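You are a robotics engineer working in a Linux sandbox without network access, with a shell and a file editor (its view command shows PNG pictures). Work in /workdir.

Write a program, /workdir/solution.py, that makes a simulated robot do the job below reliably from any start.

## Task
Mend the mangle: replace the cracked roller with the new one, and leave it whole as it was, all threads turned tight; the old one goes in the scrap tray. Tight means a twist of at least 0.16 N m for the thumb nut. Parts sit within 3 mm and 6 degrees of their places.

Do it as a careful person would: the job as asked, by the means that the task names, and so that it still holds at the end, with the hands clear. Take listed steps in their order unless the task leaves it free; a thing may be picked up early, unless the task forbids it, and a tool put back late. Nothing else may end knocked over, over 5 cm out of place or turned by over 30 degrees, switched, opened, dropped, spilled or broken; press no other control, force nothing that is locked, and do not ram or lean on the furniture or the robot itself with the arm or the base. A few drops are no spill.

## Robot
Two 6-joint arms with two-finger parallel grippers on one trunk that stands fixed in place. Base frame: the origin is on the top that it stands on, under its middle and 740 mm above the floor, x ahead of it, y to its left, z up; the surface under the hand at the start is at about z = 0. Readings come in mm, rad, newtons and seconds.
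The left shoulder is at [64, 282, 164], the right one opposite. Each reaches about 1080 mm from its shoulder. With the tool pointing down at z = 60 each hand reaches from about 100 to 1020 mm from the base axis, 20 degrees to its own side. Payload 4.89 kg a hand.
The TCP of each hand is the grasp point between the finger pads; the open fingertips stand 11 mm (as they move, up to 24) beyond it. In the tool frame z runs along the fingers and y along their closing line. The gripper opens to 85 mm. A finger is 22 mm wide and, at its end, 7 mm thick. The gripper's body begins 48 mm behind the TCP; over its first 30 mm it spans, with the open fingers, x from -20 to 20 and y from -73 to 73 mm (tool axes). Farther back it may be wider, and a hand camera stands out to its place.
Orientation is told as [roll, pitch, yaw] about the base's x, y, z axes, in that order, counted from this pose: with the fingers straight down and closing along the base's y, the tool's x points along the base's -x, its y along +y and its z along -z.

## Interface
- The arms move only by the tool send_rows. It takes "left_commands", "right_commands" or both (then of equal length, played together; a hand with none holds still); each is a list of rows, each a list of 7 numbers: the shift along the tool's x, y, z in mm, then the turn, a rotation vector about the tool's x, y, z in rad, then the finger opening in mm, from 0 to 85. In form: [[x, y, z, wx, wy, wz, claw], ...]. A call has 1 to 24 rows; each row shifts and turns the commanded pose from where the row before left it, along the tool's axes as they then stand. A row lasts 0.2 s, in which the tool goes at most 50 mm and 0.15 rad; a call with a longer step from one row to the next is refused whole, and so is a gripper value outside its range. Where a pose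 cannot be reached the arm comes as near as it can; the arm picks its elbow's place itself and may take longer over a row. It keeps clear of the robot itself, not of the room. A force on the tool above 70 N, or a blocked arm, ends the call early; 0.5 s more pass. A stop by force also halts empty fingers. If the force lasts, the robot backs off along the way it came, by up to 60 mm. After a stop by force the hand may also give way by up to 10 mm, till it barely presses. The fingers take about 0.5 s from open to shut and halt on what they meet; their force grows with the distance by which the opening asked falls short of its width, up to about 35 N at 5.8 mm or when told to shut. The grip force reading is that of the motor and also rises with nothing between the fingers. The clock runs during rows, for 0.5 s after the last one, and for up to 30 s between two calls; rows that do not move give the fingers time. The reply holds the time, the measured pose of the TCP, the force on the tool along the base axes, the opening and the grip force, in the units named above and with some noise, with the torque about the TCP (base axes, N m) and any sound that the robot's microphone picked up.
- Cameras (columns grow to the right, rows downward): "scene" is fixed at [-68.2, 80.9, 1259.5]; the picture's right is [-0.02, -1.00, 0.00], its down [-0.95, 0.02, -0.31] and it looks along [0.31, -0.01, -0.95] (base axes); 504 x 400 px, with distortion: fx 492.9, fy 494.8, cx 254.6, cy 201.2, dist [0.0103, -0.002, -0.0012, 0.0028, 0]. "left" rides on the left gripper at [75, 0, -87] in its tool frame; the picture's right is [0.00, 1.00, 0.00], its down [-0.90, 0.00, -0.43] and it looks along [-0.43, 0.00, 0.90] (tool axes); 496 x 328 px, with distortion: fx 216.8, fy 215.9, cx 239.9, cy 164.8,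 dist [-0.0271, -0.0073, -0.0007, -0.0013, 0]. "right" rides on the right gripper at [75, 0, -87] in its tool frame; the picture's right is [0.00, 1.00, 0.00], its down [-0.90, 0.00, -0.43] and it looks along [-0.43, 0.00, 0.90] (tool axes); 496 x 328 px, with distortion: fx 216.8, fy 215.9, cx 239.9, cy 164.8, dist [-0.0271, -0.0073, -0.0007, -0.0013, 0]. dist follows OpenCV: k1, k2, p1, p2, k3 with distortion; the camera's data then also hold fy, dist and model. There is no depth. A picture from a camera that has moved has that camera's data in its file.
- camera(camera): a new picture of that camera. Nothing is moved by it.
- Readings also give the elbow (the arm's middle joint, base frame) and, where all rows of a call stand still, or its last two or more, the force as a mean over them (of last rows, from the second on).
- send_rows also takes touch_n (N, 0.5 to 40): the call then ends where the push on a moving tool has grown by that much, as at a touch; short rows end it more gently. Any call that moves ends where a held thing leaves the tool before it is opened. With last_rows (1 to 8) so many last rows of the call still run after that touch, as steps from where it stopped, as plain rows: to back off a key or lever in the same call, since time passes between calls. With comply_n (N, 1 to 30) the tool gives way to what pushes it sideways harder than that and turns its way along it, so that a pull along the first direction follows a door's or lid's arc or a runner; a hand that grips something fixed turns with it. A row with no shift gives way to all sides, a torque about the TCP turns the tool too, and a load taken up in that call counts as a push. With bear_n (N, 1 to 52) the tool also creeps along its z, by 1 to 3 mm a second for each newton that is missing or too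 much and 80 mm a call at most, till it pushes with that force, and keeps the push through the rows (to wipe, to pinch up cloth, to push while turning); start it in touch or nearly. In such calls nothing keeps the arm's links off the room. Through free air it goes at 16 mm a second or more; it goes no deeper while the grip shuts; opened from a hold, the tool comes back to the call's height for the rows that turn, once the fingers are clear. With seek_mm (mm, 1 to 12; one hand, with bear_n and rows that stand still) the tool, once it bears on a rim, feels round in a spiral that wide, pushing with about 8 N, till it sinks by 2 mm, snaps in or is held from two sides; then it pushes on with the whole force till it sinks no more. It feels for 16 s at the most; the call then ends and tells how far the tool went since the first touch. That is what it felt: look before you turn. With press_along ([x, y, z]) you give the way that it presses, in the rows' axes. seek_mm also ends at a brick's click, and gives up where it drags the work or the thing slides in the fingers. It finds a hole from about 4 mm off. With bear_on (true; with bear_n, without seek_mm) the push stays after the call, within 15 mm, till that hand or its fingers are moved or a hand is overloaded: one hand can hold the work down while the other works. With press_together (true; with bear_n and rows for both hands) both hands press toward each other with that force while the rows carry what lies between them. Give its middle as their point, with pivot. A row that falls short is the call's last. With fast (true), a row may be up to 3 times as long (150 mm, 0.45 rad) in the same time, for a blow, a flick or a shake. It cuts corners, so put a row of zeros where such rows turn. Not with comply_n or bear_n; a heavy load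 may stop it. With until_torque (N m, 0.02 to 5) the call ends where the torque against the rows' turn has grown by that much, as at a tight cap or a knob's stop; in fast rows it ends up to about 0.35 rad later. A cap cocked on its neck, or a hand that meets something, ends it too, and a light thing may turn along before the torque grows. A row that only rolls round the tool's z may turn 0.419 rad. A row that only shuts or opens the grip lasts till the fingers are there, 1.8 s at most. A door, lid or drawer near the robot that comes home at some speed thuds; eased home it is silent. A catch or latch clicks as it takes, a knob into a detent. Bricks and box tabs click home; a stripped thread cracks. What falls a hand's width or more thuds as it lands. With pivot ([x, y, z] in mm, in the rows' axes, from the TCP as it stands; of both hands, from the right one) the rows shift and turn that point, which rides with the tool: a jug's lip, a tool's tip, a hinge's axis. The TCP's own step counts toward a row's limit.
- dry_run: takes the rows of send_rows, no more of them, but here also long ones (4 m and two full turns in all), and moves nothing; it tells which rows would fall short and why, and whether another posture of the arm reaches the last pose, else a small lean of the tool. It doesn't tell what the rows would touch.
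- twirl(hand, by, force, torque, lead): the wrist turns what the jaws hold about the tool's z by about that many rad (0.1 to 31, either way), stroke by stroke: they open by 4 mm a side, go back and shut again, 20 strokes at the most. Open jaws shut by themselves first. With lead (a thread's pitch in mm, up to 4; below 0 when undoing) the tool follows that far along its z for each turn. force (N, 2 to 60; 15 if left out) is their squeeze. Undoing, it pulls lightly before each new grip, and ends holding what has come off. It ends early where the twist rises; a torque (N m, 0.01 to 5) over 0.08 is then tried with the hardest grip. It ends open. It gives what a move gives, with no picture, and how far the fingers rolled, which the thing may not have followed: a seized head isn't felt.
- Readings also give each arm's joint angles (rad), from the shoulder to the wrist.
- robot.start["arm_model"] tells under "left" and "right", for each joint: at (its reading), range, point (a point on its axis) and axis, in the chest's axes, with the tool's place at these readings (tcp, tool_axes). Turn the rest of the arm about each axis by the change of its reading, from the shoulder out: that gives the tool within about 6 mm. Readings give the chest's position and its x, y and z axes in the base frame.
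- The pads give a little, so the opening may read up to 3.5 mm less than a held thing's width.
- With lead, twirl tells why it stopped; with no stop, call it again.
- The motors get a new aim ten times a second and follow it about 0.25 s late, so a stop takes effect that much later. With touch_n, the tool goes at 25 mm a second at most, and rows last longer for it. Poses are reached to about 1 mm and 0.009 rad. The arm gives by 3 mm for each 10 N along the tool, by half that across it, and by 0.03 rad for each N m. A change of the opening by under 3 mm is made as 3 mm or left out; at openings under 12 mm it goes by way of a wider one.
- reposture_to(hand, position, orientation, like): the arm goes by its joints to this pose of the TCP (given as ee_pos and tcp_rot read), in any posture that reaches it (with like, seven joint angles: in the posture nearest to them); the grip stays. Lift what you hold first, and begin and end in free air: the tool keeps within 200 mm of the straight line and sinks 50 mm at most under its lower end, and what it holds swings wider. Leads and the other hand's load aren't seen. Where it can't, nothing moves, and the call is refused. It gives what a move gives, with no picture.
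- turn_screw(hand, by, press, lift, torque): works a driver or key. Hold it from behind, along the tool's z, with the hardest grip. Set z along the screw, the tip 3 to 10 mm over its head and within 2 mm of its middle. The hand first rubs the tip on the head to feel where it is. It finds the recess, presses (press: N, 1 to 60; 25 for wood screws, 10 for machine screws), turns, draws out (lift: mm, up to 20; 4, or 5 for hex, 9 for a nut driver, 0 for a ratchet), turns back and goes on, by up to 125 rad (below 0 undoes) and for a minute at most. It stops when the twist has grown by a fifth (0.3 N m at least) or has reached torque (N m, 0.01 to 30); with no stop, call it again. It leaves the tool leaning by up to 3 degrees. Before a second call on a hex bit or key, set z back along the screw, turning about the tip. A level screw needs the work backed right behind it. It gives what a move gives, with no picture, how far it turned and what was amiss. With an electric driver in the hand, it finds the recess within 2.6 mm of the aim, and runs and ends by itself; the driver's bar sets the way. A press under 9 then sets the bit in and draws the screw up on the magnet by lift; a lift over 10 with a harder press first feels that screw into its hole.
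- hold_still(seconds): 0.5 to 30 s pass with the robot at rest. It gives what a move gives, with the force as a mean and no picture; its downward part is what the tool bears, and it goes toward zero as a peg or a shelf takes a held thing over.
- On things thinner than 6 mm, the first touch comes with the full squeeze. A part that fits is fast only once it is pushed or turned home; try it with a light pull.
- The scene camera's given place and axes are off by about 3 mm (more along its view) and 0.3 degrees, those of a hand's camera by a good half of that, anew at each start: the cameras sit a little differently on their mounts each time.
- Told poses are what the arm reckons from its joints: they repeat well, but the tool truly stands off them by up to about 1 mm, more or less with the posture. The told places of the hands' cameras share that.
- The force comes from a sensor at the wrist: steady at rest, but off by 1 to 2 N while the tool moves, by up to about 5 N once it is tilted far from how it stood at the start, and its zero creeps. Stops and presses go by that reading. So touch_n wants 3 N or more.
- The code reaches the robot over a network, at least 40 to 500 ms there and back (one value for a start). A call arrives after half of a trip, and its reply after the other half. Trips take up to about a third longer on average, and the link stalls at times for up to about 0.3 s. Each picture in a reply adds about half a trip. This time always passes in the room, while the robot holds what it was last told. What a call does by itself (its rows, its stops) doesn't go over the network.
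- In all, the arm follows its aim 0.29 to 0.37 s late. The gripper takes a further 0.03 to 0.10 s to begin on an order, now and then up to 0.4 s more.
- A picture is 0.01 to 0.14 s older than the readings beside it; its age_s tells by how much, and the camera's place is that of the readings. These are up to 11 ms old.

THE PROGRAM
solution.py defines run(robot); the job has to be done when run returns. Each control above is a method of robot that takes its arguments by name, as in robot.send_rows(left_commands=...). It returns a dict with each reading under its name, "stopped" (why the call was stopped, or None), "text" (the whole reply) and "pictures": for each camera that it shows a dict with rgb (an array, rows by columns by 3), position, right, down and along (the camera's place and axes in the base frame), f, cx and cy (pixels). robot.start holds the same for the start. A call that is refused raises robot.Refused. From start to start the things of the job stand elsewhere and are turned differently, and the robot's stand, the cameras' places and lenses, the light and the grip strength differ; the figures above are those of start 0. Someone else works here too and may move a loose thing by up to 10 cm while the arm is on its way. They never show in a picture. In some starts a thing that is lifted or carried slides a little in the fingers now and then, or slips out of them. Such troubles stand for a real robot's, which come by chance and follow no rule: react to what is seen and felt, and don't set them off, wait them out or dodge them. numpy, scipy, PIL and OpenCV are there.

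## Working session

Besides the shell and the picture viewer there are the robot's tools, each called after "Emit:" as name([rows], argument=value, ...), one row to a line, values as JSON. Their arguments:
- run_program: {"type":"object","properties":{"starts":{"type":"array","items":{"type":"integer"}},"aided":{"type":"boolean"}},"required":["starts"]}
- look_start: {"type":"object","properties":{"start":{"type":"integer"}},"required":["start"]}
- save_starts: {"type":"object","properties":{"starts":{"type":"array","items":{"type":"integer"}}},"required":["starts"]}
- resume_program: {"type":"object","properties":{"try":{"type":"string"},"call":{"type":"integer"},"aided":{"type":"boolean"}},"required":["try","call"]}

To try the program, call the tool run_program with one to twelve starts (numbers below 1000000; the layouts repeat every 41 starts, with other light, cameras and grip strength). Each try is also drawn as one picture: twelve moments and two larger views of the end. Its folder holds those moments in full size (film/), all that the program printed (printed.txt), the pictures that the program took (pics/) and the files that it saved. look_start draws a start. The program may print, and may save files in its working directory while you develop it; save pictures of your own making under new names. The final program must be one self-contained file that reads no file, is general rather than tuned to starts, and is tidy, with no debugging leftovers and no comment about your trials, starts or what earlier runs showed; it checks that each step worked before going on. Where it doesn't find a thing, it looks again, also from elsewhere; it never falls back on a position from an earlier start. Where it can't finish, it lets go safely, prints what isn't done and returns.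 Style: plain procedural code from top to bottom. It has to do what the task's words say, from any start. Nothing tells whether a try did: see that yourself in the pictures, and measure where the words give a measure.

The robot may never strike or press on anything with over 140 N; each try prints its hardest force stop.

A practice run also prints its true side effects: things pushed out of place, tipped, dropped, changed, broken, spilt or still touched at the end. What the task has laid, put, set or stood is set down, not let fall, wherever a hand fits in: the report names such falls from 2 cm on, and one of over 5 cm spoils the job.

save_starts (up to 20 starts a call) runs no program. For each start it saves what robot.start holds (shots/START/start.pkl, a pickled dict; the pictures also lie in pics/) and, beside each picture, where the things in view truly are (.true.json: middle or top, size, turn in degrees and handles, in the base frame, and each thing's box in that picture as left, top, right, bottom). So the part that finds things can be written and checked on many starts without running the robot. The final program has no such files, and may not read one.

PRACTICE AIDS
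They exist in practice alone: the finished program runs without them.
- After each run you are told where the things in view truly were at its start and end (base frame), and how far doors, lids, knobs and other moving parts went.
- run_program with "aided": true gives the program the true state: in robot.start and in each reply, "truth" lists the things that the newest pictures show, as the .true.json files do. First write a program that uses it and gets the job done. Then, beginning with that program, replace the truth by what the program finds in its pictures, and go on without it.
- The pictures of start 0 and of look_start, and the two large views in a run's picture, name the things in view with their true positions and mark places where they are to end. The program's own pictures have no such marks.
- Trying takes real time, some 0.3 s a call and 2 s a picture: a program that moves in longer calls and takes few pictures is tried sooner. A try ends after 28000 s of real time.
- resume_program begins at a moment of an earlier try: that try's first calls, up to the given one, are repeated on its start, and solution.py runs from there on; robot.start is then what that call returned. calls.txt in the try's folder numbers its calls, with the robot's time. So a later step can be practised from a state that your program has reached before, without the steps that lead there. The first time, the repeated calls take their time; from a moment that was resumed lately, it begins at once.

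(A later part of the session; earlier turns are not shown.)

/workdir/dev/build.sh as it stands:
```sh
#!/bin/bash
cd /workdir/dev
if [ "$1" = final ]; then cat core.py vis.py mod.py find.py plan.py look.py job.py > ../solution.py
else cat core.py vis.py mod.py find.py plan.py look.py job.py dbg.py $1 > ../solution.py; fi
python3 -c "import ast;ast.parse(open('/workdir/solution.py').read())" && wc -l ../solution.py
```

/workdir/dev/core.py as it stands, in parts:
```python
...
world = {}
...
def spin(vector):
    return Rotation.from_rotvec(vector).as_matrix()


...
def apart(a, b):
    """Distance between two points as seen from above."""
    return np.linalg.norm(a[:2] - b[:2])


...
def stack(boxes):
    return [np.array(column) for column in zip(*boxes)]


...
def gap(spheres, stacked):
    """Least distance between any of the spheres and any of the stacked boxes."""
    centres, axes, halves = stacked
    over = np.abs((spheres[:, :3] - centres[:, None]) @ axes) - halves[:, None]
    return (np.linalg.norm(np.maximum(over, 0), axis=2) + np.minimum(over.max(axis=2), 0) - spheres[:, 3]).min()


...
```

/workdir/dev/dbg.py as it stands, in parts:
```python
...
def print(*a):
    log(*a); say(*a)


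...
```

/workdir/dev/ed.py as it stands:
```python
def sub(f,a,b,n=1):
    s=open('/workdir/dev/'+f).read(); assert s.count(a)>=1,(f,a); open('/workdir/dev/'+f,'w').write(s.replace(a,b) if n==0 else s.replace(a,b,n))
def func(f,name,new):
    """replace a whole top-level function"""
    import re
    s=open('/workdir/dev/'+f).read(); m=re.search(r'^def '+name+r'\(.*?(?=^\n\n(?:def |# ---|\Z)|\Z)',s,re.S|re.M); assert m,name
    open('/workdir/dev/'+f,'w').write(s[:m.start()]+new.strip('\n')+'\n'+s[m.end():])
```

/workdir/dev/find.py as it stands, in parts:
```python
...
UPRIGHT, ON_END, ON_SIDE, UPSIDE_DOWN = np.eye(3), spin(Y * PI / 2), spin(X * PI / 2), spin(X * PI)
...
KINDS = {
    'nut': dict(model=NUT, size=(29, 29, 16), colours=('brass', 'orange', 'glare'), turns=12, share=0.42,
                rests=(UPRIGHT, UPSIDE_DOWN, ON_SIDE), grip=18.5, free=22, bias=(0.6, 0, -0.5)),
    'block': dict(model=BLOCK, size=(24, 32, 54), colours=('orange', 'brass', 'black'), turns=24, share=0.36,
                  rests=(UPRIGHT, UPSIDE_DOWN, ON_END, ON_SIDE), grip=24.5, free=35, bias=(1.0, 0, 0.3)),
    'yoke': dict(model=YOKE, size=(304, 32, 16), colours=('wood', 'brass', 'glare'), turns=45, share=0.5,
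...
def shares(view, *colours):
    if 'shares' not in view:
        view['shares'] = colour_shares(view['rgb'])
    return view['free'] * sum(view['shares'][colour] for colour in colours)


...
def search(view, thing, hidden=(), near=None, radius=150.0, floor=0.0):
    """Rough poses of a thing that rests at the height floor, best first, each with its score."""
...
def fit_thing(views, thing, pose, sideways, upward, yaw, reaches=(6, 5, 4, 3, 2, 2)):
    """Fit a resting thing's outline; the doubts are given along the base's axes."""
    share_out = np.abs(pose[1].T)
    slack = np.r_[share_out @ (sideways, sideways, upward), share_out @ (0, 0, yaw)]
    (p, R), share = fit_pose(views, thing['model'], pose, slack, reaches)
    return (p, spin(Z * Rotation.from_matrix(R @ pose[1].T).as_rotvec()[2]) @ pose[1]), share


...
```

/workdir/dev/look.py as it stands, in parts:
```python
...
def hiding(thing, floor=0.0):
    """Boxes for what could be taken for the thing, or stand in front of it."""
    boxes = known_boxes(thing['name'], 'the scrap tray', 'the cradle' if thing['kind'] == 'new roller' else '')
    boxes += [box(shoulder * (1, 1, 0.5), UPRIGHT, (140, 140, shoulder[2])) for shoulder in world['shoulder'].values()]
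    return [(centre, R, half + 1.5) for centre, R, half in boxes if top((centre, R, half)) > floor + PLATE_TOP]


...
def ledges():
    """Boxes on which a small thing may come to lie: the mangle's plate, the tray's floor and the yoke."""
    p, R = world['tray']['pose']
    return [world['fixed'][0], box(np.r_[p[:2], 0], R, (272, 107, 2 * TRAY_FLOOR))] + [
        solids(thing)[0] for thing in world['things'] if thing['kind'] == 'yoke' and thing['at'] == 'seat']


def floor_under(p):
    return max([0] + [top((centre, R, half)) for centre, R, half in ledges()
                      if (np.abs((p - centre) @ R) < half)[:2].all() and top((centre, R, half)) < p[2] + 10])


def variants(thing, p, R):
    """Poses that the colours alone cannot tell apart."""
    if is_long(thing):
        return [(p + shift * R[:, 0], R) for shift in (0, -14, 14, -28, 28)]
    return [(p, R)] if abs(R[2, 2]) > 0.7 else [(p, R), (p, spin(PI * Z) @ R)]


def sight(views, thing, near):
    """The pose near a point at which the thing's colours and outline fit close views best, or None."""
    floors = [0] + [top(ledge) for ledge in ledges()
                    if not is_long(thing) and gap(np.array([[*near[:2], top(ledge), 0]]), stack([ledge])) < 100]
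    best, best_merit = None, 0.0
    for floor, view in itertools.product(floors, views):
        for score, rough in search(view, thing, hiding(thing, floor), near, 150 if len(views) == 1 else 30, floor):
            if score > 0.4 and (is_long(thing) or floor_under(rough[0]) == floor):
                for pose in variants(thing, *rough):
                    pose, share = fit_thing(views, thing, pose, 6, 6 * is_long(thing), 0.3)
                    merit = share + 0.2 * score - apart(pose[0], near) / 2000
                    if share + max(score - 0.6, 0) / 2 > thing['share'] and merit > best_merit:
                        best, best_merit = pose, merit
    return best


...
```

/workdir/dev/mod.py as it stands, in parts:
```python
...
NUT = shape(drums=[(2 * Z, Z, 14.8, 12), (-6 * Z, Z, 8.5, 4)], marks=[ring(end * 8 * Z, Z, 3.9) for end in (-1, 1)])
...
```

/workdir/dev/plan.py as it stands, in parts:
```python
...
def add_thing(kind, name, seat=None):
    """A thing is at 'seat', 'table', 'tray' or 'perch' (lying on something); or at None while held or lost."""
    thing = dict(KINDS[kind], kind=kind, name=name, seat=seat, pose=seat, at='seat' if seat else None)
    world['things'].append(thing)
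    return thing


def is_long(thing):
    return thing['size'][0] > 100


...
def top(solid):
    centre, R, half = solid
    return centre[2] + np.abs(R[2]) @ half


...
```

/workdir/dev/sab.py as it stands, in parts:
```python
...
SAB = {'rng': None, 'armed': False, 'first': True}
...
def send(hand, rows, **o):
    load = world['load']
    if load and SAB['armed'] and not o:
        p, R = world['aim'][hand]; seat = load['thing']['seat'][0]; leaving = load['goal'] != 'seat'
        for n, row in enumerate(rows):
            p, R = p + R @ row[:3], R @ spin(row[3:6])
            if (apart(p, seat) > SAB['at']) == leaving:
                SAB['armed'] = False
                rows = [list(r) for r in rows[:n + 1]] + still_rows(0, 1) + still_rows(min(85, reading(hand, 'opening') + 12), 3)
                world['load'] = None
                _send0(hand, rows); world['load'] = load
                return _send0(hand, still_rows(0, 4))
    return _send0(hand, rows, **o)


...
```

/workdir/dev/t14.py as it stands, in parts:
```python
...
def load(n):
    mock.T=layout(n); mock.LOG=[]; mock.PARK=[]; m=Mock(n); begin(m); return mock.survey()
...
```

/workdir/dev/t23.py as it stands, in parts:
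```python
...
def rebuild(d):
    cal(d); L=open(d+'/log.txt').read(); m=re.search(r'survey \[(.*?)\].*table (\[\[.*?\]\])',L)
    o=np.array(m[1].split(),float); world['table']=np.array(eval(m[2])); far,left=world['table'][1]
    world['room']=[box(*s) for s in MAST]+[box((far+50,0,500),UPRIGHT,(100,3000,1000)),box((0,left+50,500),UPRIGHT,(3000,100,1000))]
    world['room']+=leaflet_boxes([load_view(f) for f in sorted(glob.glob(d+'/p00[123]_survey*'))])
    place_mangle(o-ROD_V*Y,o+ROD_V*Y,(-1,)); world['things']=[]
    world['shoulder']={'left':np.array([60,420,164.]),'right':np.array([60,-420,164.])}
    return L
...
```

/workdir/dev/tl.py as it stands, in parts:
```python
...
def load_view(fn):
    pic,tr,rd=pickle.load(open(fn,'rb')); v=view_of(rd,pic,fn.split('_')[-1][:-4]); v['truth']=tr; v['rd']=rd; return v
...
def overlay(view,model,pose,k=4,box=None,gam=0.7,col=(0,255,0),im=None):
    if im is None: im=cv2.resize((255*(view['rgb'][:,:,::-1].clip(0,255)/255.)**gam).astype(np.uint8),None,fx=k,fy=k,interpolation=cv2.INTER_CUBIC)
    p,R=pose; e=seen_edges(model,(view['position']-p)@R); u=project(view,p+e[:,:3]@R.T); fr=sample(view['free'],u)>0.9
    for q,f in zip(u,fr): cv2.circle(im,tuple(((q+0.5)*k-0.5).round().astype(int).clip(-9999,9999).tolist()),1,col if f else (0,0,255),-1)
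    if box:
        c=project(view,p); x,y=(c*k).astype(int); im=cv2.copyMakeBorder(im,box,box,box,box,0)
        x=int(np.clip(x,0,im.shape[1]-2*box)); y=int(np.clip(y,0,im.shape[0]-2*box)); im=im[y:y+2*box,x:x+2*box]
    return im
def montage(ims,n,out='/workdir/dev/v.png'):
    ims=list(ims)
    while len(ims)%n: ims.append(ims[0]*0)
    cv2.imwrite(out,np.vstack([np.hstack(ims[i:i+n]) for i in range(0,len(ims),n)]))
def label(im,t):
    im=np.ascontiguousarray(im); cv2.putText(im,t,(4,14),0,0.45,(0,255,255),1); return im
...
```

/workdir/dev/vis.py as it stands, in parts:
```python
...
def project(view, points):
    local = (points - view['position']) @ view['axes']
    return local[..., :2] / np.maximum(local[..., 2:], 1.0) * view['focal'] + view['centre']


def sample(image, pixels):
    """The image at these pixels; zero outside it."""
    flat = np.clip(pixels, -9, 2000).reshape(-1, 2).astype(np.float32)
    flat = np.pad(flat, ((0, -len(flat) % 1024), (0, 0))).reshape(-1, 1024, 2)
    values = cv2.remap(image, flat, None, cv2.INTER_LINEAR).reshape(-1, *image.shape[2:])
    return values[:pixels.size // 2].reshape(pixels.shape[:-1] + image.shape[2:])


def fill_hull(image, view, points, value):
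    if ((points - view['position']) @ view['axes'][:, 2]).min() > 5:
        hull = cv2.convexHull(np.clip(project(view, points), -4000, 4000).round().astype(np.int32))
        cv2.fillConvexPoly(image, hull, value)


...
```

View /workdir/dev/v.png

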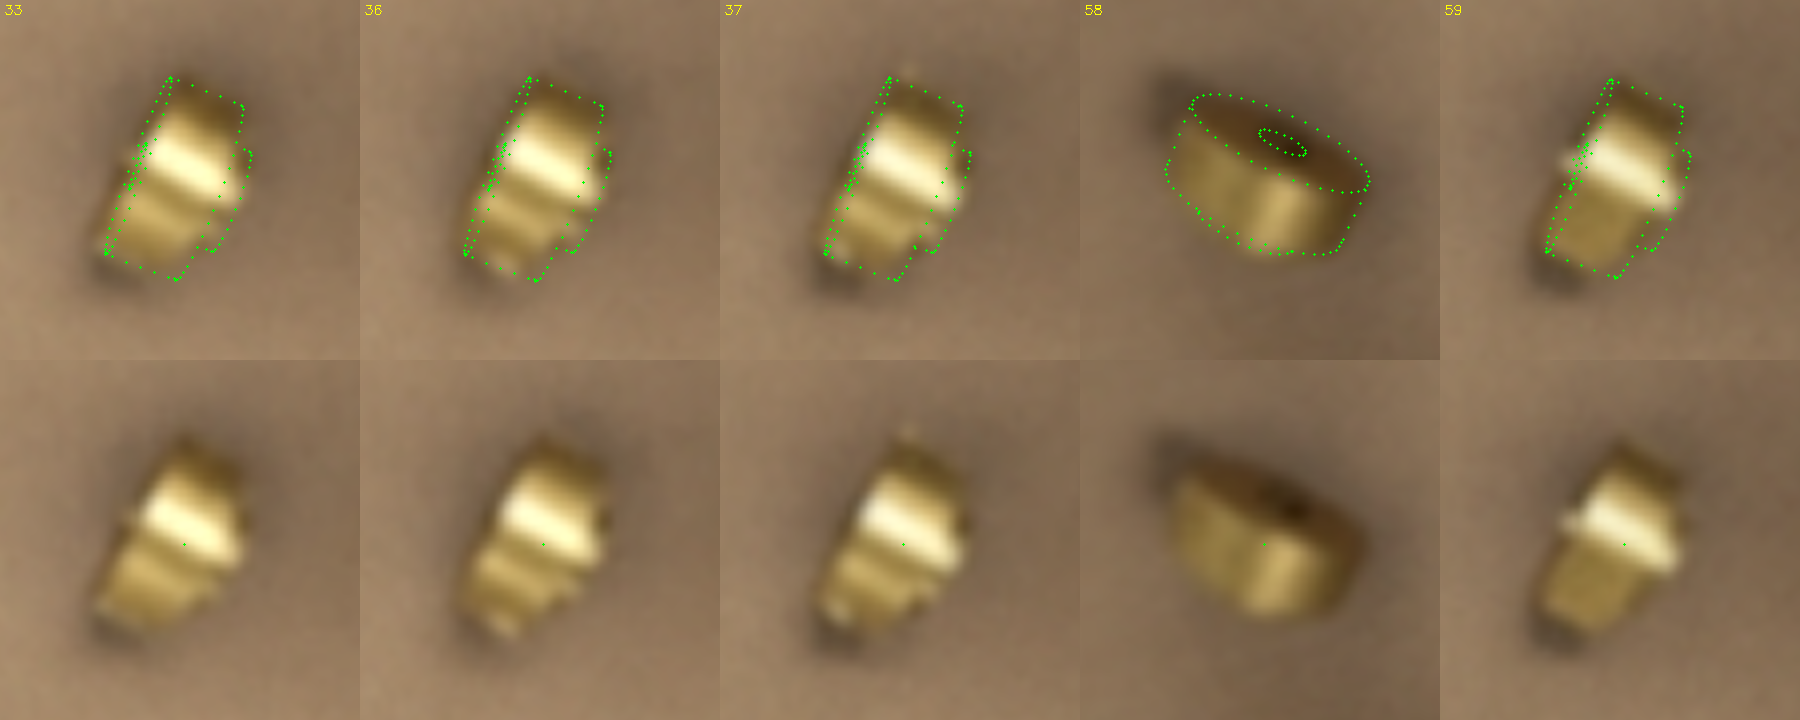

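```bash
cd /workdir/dev && cat > t28.py <<'E'
exec(open('t23.py').read().split("if __name__=='__main__':\n  last")[0])
NAME={'nut':'thumb nut','block':'bearing block','yoke':'yoke bar','old roller':'cracked roller','new roller':'new roller','cradle':'roller cradle'}
def kind_of(n): return 'old roller' if 'cracked' in n else 'new roller' if 'new' in n else n.split()[-1]
res=[]
for i,d in enumerate(sorted(glob.glob('/workdir/runs/019*')+glob.glob('/workdir/runs/02[0-9]*'))):
    if i%2!=int(sys.argv[1]): continue
    L=rebuild(d); o=world['origin']; world['tray']={'pose':(o+(20,-345,15),UPRIGHT)}
    allt={}
    for m in re.finditer(r'sight p(\d+) x(\d) the ([a-z ]+?) \[(.*?)\] -> (None|\[)',L):
        k,n,kind,near=int(m[1]),int(m[2]),kind_of(m[3]),np.array(m[4].split(),float)
        views=[load_view(glob.glob(f'{d}/p{j:03d}_*')[0]) for j in range(k-n+1,k+1)]
        tr=[t for v in views for t in v['truth'] or []]
        own=[t for t in tr if t['name']==NAME[kind]]; own.sort(key=lambda t:apart(np.array(t['centre']),near))
        c=np.array(own[0]['centre']) if own and apart(np.array(own[0]['centre']),near)<165 and own[0]['centre'][2]<60 else None
        world['things']=[]
        for t in views[-1]['truth'] or []:
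            ks=[q for q in NAME if NAME[q]==t['name']]
            if ks and not(c is not None and t['name']==NAME[kind] and np.linalg.norm(t['centre']-c)<5):
                a=add_thing(ks[0],'the cradle' if ks[0]=='cradle' else 'x'); a.update(at='table',pose=(np.array(t['centre'],float),spin(Z*np.radians(t['yaw']+(0 if ks[0] in('yoke','block') else 0)))))
        th=dict(KINDS[kind],kind=kind,name='me'); out=[]
        floors=[0]+[top(l) for l in ledges() if not is_long(th) and gap(np.array([[*near[:2],top(l),0]]),stack([l]))<100]
        for floor,view in itertools.product(floors,views):
            for score,rough in search(view,th,hiding(th,floor),near,150 if n==1 else 30,floor):
                if score>0.4 and (is_long(th) or floor_under(rough[0])==floor):
                    for pose in variants(th,*rough):
                        pose,share=fit_thing(views,th,pose,6,6*is_long(th),0.3); out.append((share,float(score),pose))
        out.sort(key=lambda x:-x[0]-0.2*x[1])
        T=[x for x in out if c is not None and apart(x[2][0],c)<12][:1]; F=[x for x in out if all(apart(x[2][0],np.array(t['centre']))>(60 if is_long(th) else 25) for t in own)][:1]
        res.append(dict(d=d[-11:],k=k,n=n,kind=kind,tilt=own[0]['tilt'] if c is not None else None,T=T,F=F,near=near,notruth=not views[-1]['truth'] or not own))
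pickle.dump(res,open(f'st{sys.argv[1]}.pkl','wb'))
E
(OMP_NUM_THREADS=1 python3 t28.py 0 > o0.txt 2>&1 & OMP_NUM_THREADS=1 python3 t28.py 1 > o1.txt 2>&1; wait); tail -3 o0.txt o1.txt
cat > t29.py <<'E'
import pickle,numpy as np
R=pickle.load(open('st0.pkl','rb'))+pickle.load(open('st1.pkl','rb'))
for kind in ('nut','block','yoke','old roller','new roller'):
  for n in (1,2,3):
    for side in (0,1):
        v=sorted(round(r['T'][0][0]+max(r['T'][0][1]-0.6,0)/2,2) for r in R if r['kind']==kind and r['n']==n and r['T'] and (45<r['tilt']<135)==side)
        if v: print(kind,n,'side' if side else 'flat',len(v),'low',*v[:7],'med',v[len(v)//2])
    v=sorted((round(r['F'][0][0]+max(r['F'][0][1]-0.6,0)/2,2) for r in R if r['kind']==kind and r['n']==n and r['F'] and not r['notruth']),reverse=True)
    if v: print('    false',len(v),*v[:12])
print([(r['d'],r['k'],r['kind']) for r in R if r['tilt'] is not None and not r['T']])
E
python3 t29.py
```

```text
nut 1 flat 140 low 0.43 0.52 0.56 0.57 0.59 0.6 0.61 med 0.76
nut 1 side 8 low 0.35 0.36 0.36 0.39 0.49 0.54 0.65 med 0.49
    false 53 0.61 0.6 0.59 0.59 0.57 0.54 0.54 0.54 0.53 0.5 0.49 0.48
nut 2 flat 17 low 0.52 0.59 0.69 0.77 0.78 0.8 0.81 med 0.83
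nut 2 side 2 low 0.53 0.66 med 0.66
nut 3 flat 17 low 0.53 0.57 0.72 0.76 0.79 0.8 0.81 med 0.83
nut 3 side 2 low 0.51 0.69 med 0.69
block 1 flat 77 low 0.4 0.49 0.52 0.58 0.59 0.59 0.59 med 0.69
block 1 side 38 low 0.48 0.57 0.6 0.6 0.61 0.63 0.63 med 0.71
    false 17 0.3 0.29 0.27 0.26 0.26 0.25 0.25 0.24 0.24 0.23 0.22 0.22
block 2 flat 9 low 0.58 0.6 0.6 0.61 0.63 0.66 0.67 med 0.63
block 2 side 34 low 0.44 0.53 0.57 0.57 0.6 0.61 0.62 med 0.65
    false 2 0.14 0.13
block 3 flat 9 low 0.5 0.6 0.61 0.64 0.65 0.68 0.7 med 0.65
block 3 side 34 low 0.44 0.5 0.56 0.57 0.57 0.59 0.6 med 0.65
    false 5 0.19 0.14 0.14 0.13 0.08
yoke 1 flat 45 low 0.94 0.96 0.98 1.0 1.0 1.02 1.02 med 1.04
yoke 1 side 10 low 1.04 1.05 1.06 1.06 1.08 1.1 1.1 med 1.1
    false 56 0.9 0.89 0.88 0.88 0.88 0.88 0.88 0.87 0.86 0.86 0.72 0.72
old roller 1 flat 15 low 0.71 0.71 0.83 0.83 0.84 0.84 0.84 med 0.85
old roller 1 side 10 low 0.72 0.77 0.77 0.79 0.79 0.81 0.82 med 0.81
    false 24 0.43 0.42 0.41 0.41 0.41 0.41 0.4 0.4 0.39 0.39 0.39 0.39
new roller 1 flat 51 low 0.43 0.52 0.55 0.58 0.58 0.6 0.63 med 0.77
new roller 1 side 14 low 0.49 0.76 0.76 0.78 0.79 0.79 0.8 med 0.8
    false 67 0.59 0.57 0.56 0.51 0.47 0.47 0.46 0.46 0.45 0.45 0.45 0.44
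[('019_start17', 47, 'block'), ('019_start17', 53, 'block'), ('021_start15', 58, 'nut'), ('/021_start2', 43, 'yoke'), ('/021_start6', 21, 'nut'), ('022_start60', 26, 'nut'), ('019_start13', 13, 'new roller'), ('/019_start3', 32, 'nut'), ('/021_start3', 12, 'nut'), ('/021_start8', 92, 'block'), ('022_start63', 25, 'nut'), ('022_start68', 28, 'nut')]tail: option used in invalid context -- 3
```

```bash
cd /workdir/dev && cat > t30.py <<'E'
exec(open('t23.py').read().split("if __name__=='__main__':\n  last")[0])
R=pickle.load(open('st0.pkl','rb'))+pickle.load(open('st1.pkl','rb'))
F=sorted([r for r in R if r['kind']=='nut' and r['F'] and not r['notruth']],key=lambda r:-r['F'][0][0]-max(r['F'][0][1]-0.6,0)/2)[:32]
ims=[]
for r in F:
    d='/workdir/runs/'+r['d'].lstrip('/'); rebuild(d); v=load_view(glob.glob(f"{d}/p{r['k']:03d}_*")[0]); s,c,pose=r['F'][0]
    ims.append(label(overlay(v,NUT,pose,k=3,box=110,gam=0.8),f"{s:.2f} {c:.2f} {(pose[0]-world['origin']).round().astype(int)}"))
montage(ims,8)
E
python3 t30.py
```

```text
(no output)
```

View /workdir/dev/v.png

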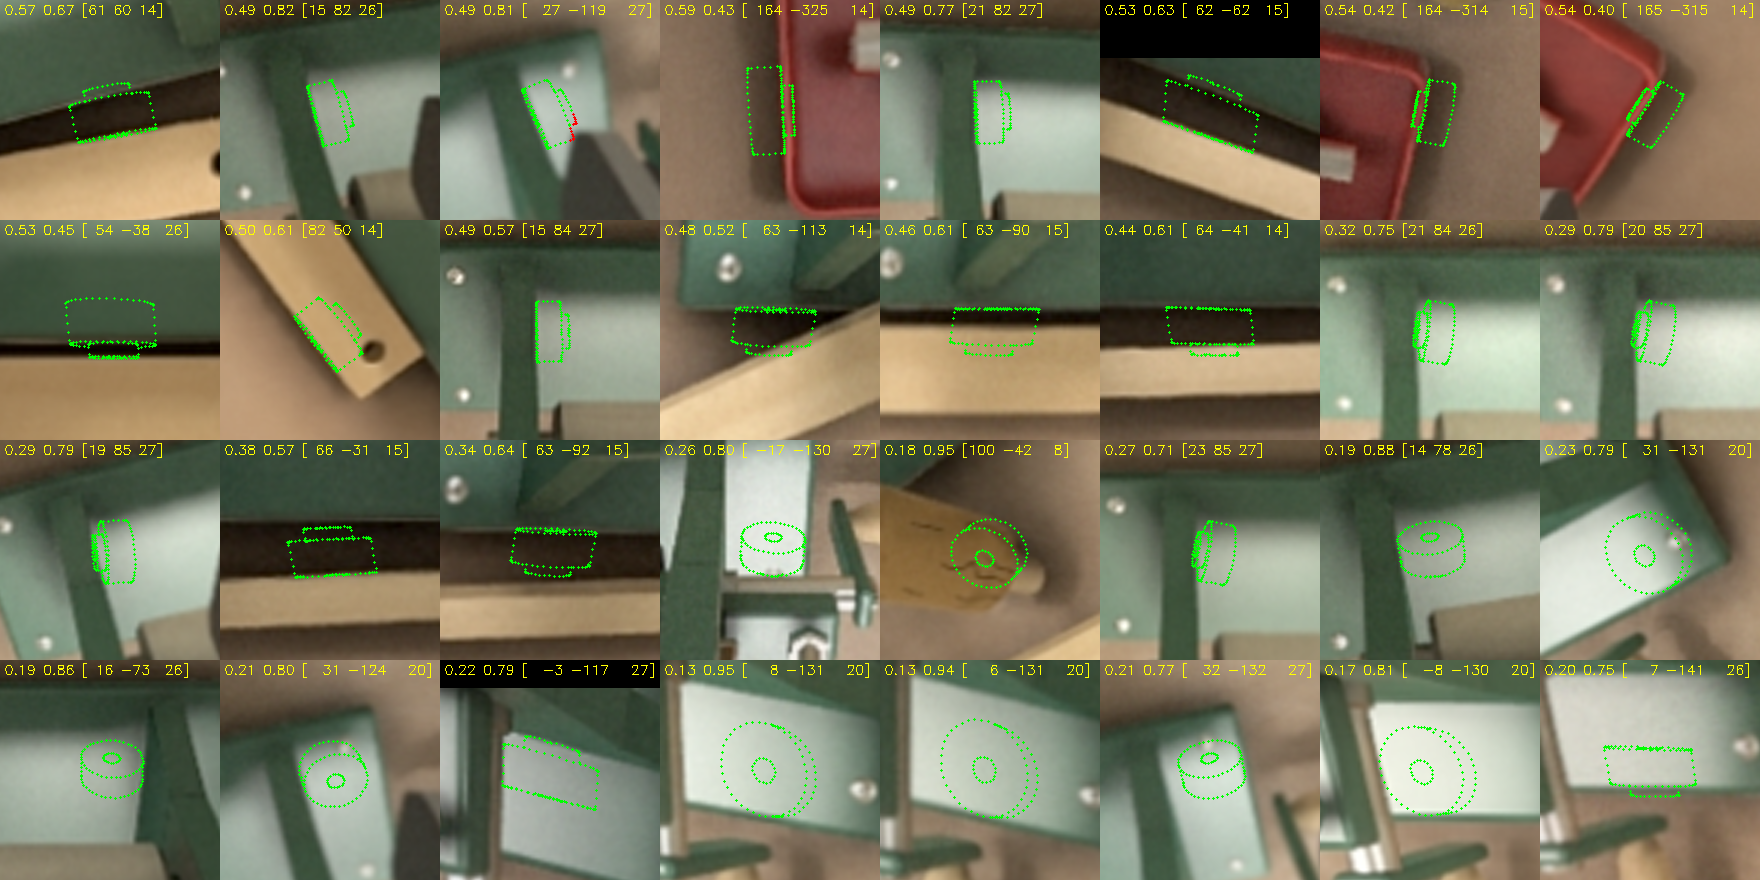

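```bash
cd /workdir/dev && cat > t31.py <<'E'
exec(open('t23.py').read().split("if __name__=='__main__':\n  last")[0])
R=pickle.load(open('st0.pkl','rb'))+pickle.load(open('st1.pkl','rb'))
def frac(v,th,pose,cols):
    m=np.zeros(v['free'].shape,np.float32); p,Rm=pose
    pts=th['model']['edges'][:,:3]*0.9
    fill_hull(m,v,p+pts@Rm.T,1)
    return float((m*shares(v,*cols)).sum()/max((m*v['free']).sum(),1))
last=None; out={}
for r in sorted(R,key=lambda r:r['d']):
    if r['kind'] not in('nut','block'): continue
    d='/workdir/runs/'+r['d'].lstrip('/')
    if d!=last: rebuild(d); last=d
    v=load_view(glob.glob(f"{d}/p{r['k']:03d}_*")[0]); th=KINDS[r['kind']]
    for key in 'TF':
        if r[key] and not(key=='F' and r['notruth']):
            s,c,pose=r[key][0]; side=abs(pose[1][2,2])<0.5
            out.setdefault((r['kind'],key,'side' if side else 'flat'),[]).append((frac(v,th,pose,('brass',)),frac(v,th,pose,('brass','orange')),s,c,r['d'],r['k']))
for k in sorted(out):
    v=sorted(out[k],reverse=k[1]=='F',key=lambda x:x[0] if k[0]=='nut' else x[1]); print(k,len(v),' '.join(f"{a:.2f}/{b:.2f}({s:.2f})" for a,b,s,c,d,n in v[:10]))
E
python3 t31.py
```

```text
('block', 'F', 'flat') 6 0.00/1.00(0.11) 0.00/0.95(0.15) 0.00/0.72(0.15) 0.00/0.38(0.13) 0.00/0.24(0.14) 0.01/0.15(0.17)
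('block', 'F', 'side') 18 0.00/1.00(0.13) 0.00/0.87(0.17) 0.00/0.87(0.20) 0.02/0.66(0.24) 0.00/0.66(0.21) 0.00/0.65(0.08) 0.01/0.64(0.14) 0.02/0.64(0.23) 0.00/0.57(0.29) 0.00/0.48(0.24)
('block', 'T', 'flat') 96 0.00/0.42(0.43) 0.01/0.44(0.56) 0.00/0.45(0.57) 0.00/0.47(0.62) 0.00/0.47(0.68) 0.00/0.48(0.69) 0.00/0.51(0.62) 0.00/0.51(0.65) 0.00/0.51(0.61) 0.00/0.51(0.67)
('block', 'T', 'side') 105 0.00/0.10(0.47) 0.00/0.11(0.56) 0.00/0.12(0.45) 0.00/0.13(0.50) 0.00/0.13(0.42) 0.00/0.15(0.39) 0.00/0.15(0.30) 0.00/0.21(0.51) 0.00/0.30(0.46) 0.00/0.33(0.48)
('nut', 'F', 'flat') 12 0.22/1.00(0.18) 0.00/0.99(0.18) 0.00/0.00(0.14) 0.00/0.12(0.13) 0.00/0.36(0.22) 0.00/0.00(0.22) 0.00/0.00(0.21) 0.00/0.00(0.23) 0.00/0.00(0.17) 0.00/0.00(0.13)
('nut', 'F', 'side') 41 0.00/0.01(0.50) 0.00/0.62(0.44) 0.00/0.29(0.46) 0.00/0.80(0.38) 0.00/0.47(0.57) 0.00/0.54(0.23) 0.00/0.43(0.53) 0.00/0.82(0.34) 0.00/0.44(0.48) 0.00/0.11(0.53)
('nut', 'T', 'flat') 174 0.01/0.01(0.66) 0.02/0.02(0.71) 0.02/0.02(0.73) 0.03/0.03(0.75) 0.06/0.07(0.71) 0.11/0.11(0.69) 0.24/0.25(0.76) 0.29/0.30(0.76) 0.40/0.40(0.77) 0.44/0.45(0.56)
('nut', 'T', 'side') 12 0.50/0.56(0.35) 0.53/0.55(0.39) 0.53/0.57(0.35) 0.55/0.60(0.35) 0.56/0.95(0.37) 0.56/0.76(0.47) 0.57/0.78(0.56) 0.60/0.99(0.51) 0.67/0.98(0.36) 0.69/0.81(0.35)
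```

```bash
cd /workdir/dev && python3 - <<'E'
from ed import *
sub('look.py','''def sight(views, thing, near):''','''def is_believed(view, thing, pose, share, score):
    """Whether enough of a thing was seen. A nut on its side shows little outline, so it has to show brass."""
    p, R = pose
    if thing['kind'] == 'nut' and abs(R[2, 2]) < 0.7:
        brass = sample(shares(view, 'brass'), project(view, p + 0.7 * NUT['edges'][:, :3] @ R.T)).mean()
        return share > 0.24 and brass > 0.25
    return share + max(score - 0.6, 0) / 2 > thing['share']


def sight(views, thing, near):''')
sub('look.py','''if share + max(score - 0.6, 0) / 2 > thing['share'] and merit > best_merit:''','''if merit > best_merit and is_believed(view, thing, pose, share, score):''')
E
cat > t30.py <<'E'
exec(open('t23.py').read().split("if __name__=='__main__':\n  last")[0])
R=pickle.load(open('st0.pkl','rb'))+pickle.load(open('st1.pkl','rb'))
ims=[]
for kind,n in (('new roller',5),('nut',2),('block',3)):
  F=sorted([r for r in R if r['kind']==kind and r['T'] and r['n']==1 and (kind!='nut' or not 45<r['tilt']<135)],key=lambda r:r['T'][0][0]+max(r['T'][0][1]-0.6,0)/2)[:n]
  for r in F:
    d='/workdir/runs/'+r['d'].lstrip('/'); rebuild(d); v=load_view(glob.glob(f"{d}/p{r['k']:03d}_*")[0]); s,c,pose=r['T'][0]
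    ims.append(label(overlay(v,KINDS[kind]['model'],pose,k=1.6 if n==5 else 4,box=190,gam=0.8),f"{r['d']} p{r['k']} {s:.2f} {c:.2f}"))
montage(ims,5)
for r in R:
    if r['kind']=='nut' and r['T'] and 45<r['tilt']<135:
        d='/workdir/runs/'+r['d'].lstrip('/'); rebuild(d); v=load_view(glob.glob(f"{d}/p{r['k']:03d}_*")[0]); s,c,(p,Q)=r['T'][0]
        print(round(s,2),round(c,2),round(sample(shares(v,'brass'),project(v,p+0.7*NUT['edges'][:,:3]@Q.T)).mean(),2),end=' | ')
E
python3 t30.py
```

```text
0.35 0.88 0.86 | 0.36 0.94 0.79 | 0.34 0.94 0.88 | 0.35 0.63 0.6 | 0.35 0.61 0.6 | 0.39 0.55 0.55 | 0.37 0.93 0.76 | 0.35 0.57 0.54 | 0.56 0.89 0.58 | 0.47 0.94 0.62 | 0.49 0.94 0.98 | 0.51 0.96 0.75 | 
```

View /workdir/dev/v.png

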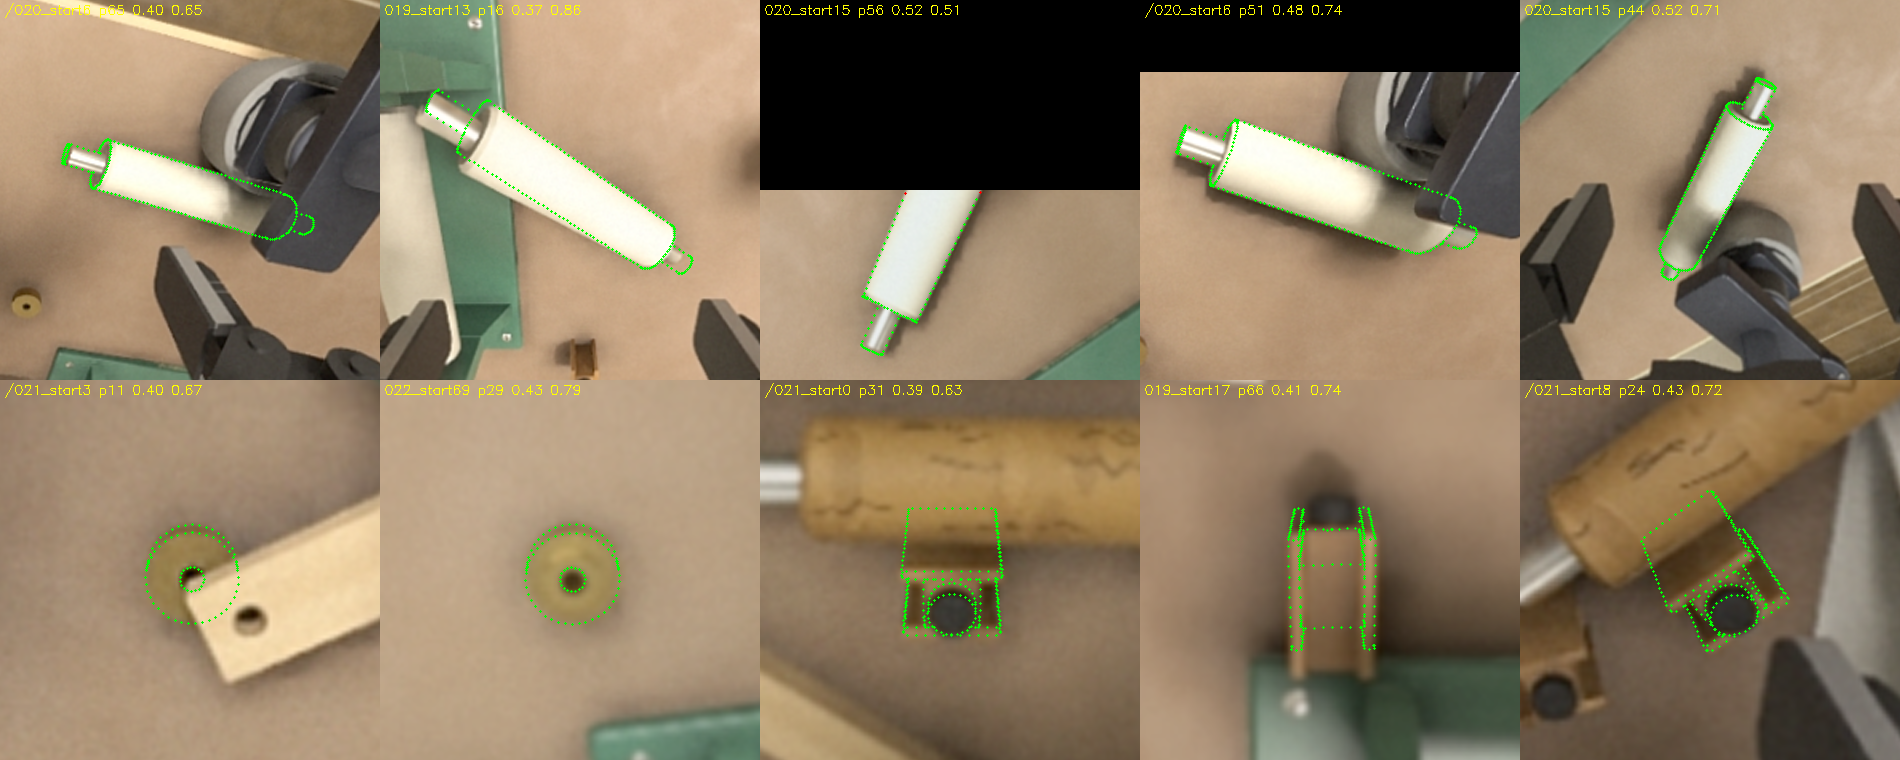

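```bash
cd /workdir/dev && python3 - <<'E'
from ed import *
func('look.py','is_believed','''
def is_believed(view, thing, pose, share, score):
    """Whether enough of a thing was seen. A nut that shows its brass needs less outline; on its side it must."""
    p, R = pose
    outlined = share + max(score - 0.6, 0) / 2 > thing['share']
    if thing['kind'] != 'nut':
        return outlined
    brass = sample(shares(view, 'brass'), project(view, p + 0.7 * NUT['edges'][:, :3] @ R.T)).mean()
    return (brass > 0.25 and share > 0.24) or (outlined and abs(R[2, 2]) > 0.7)
''')
sub('sab.py',"(apart(p, seat) > SAB['at']) == leaving","not leaving and apart(p, seat) < SAB['at']")
E
tail -3 sab.py; ./build.sh sab.py
```

```text
SALT, REACH, FOCUS = 0, 8, dict(nut=0.5, block=0.5, yoke=1, roller=1)
1658 ../solution.py
```

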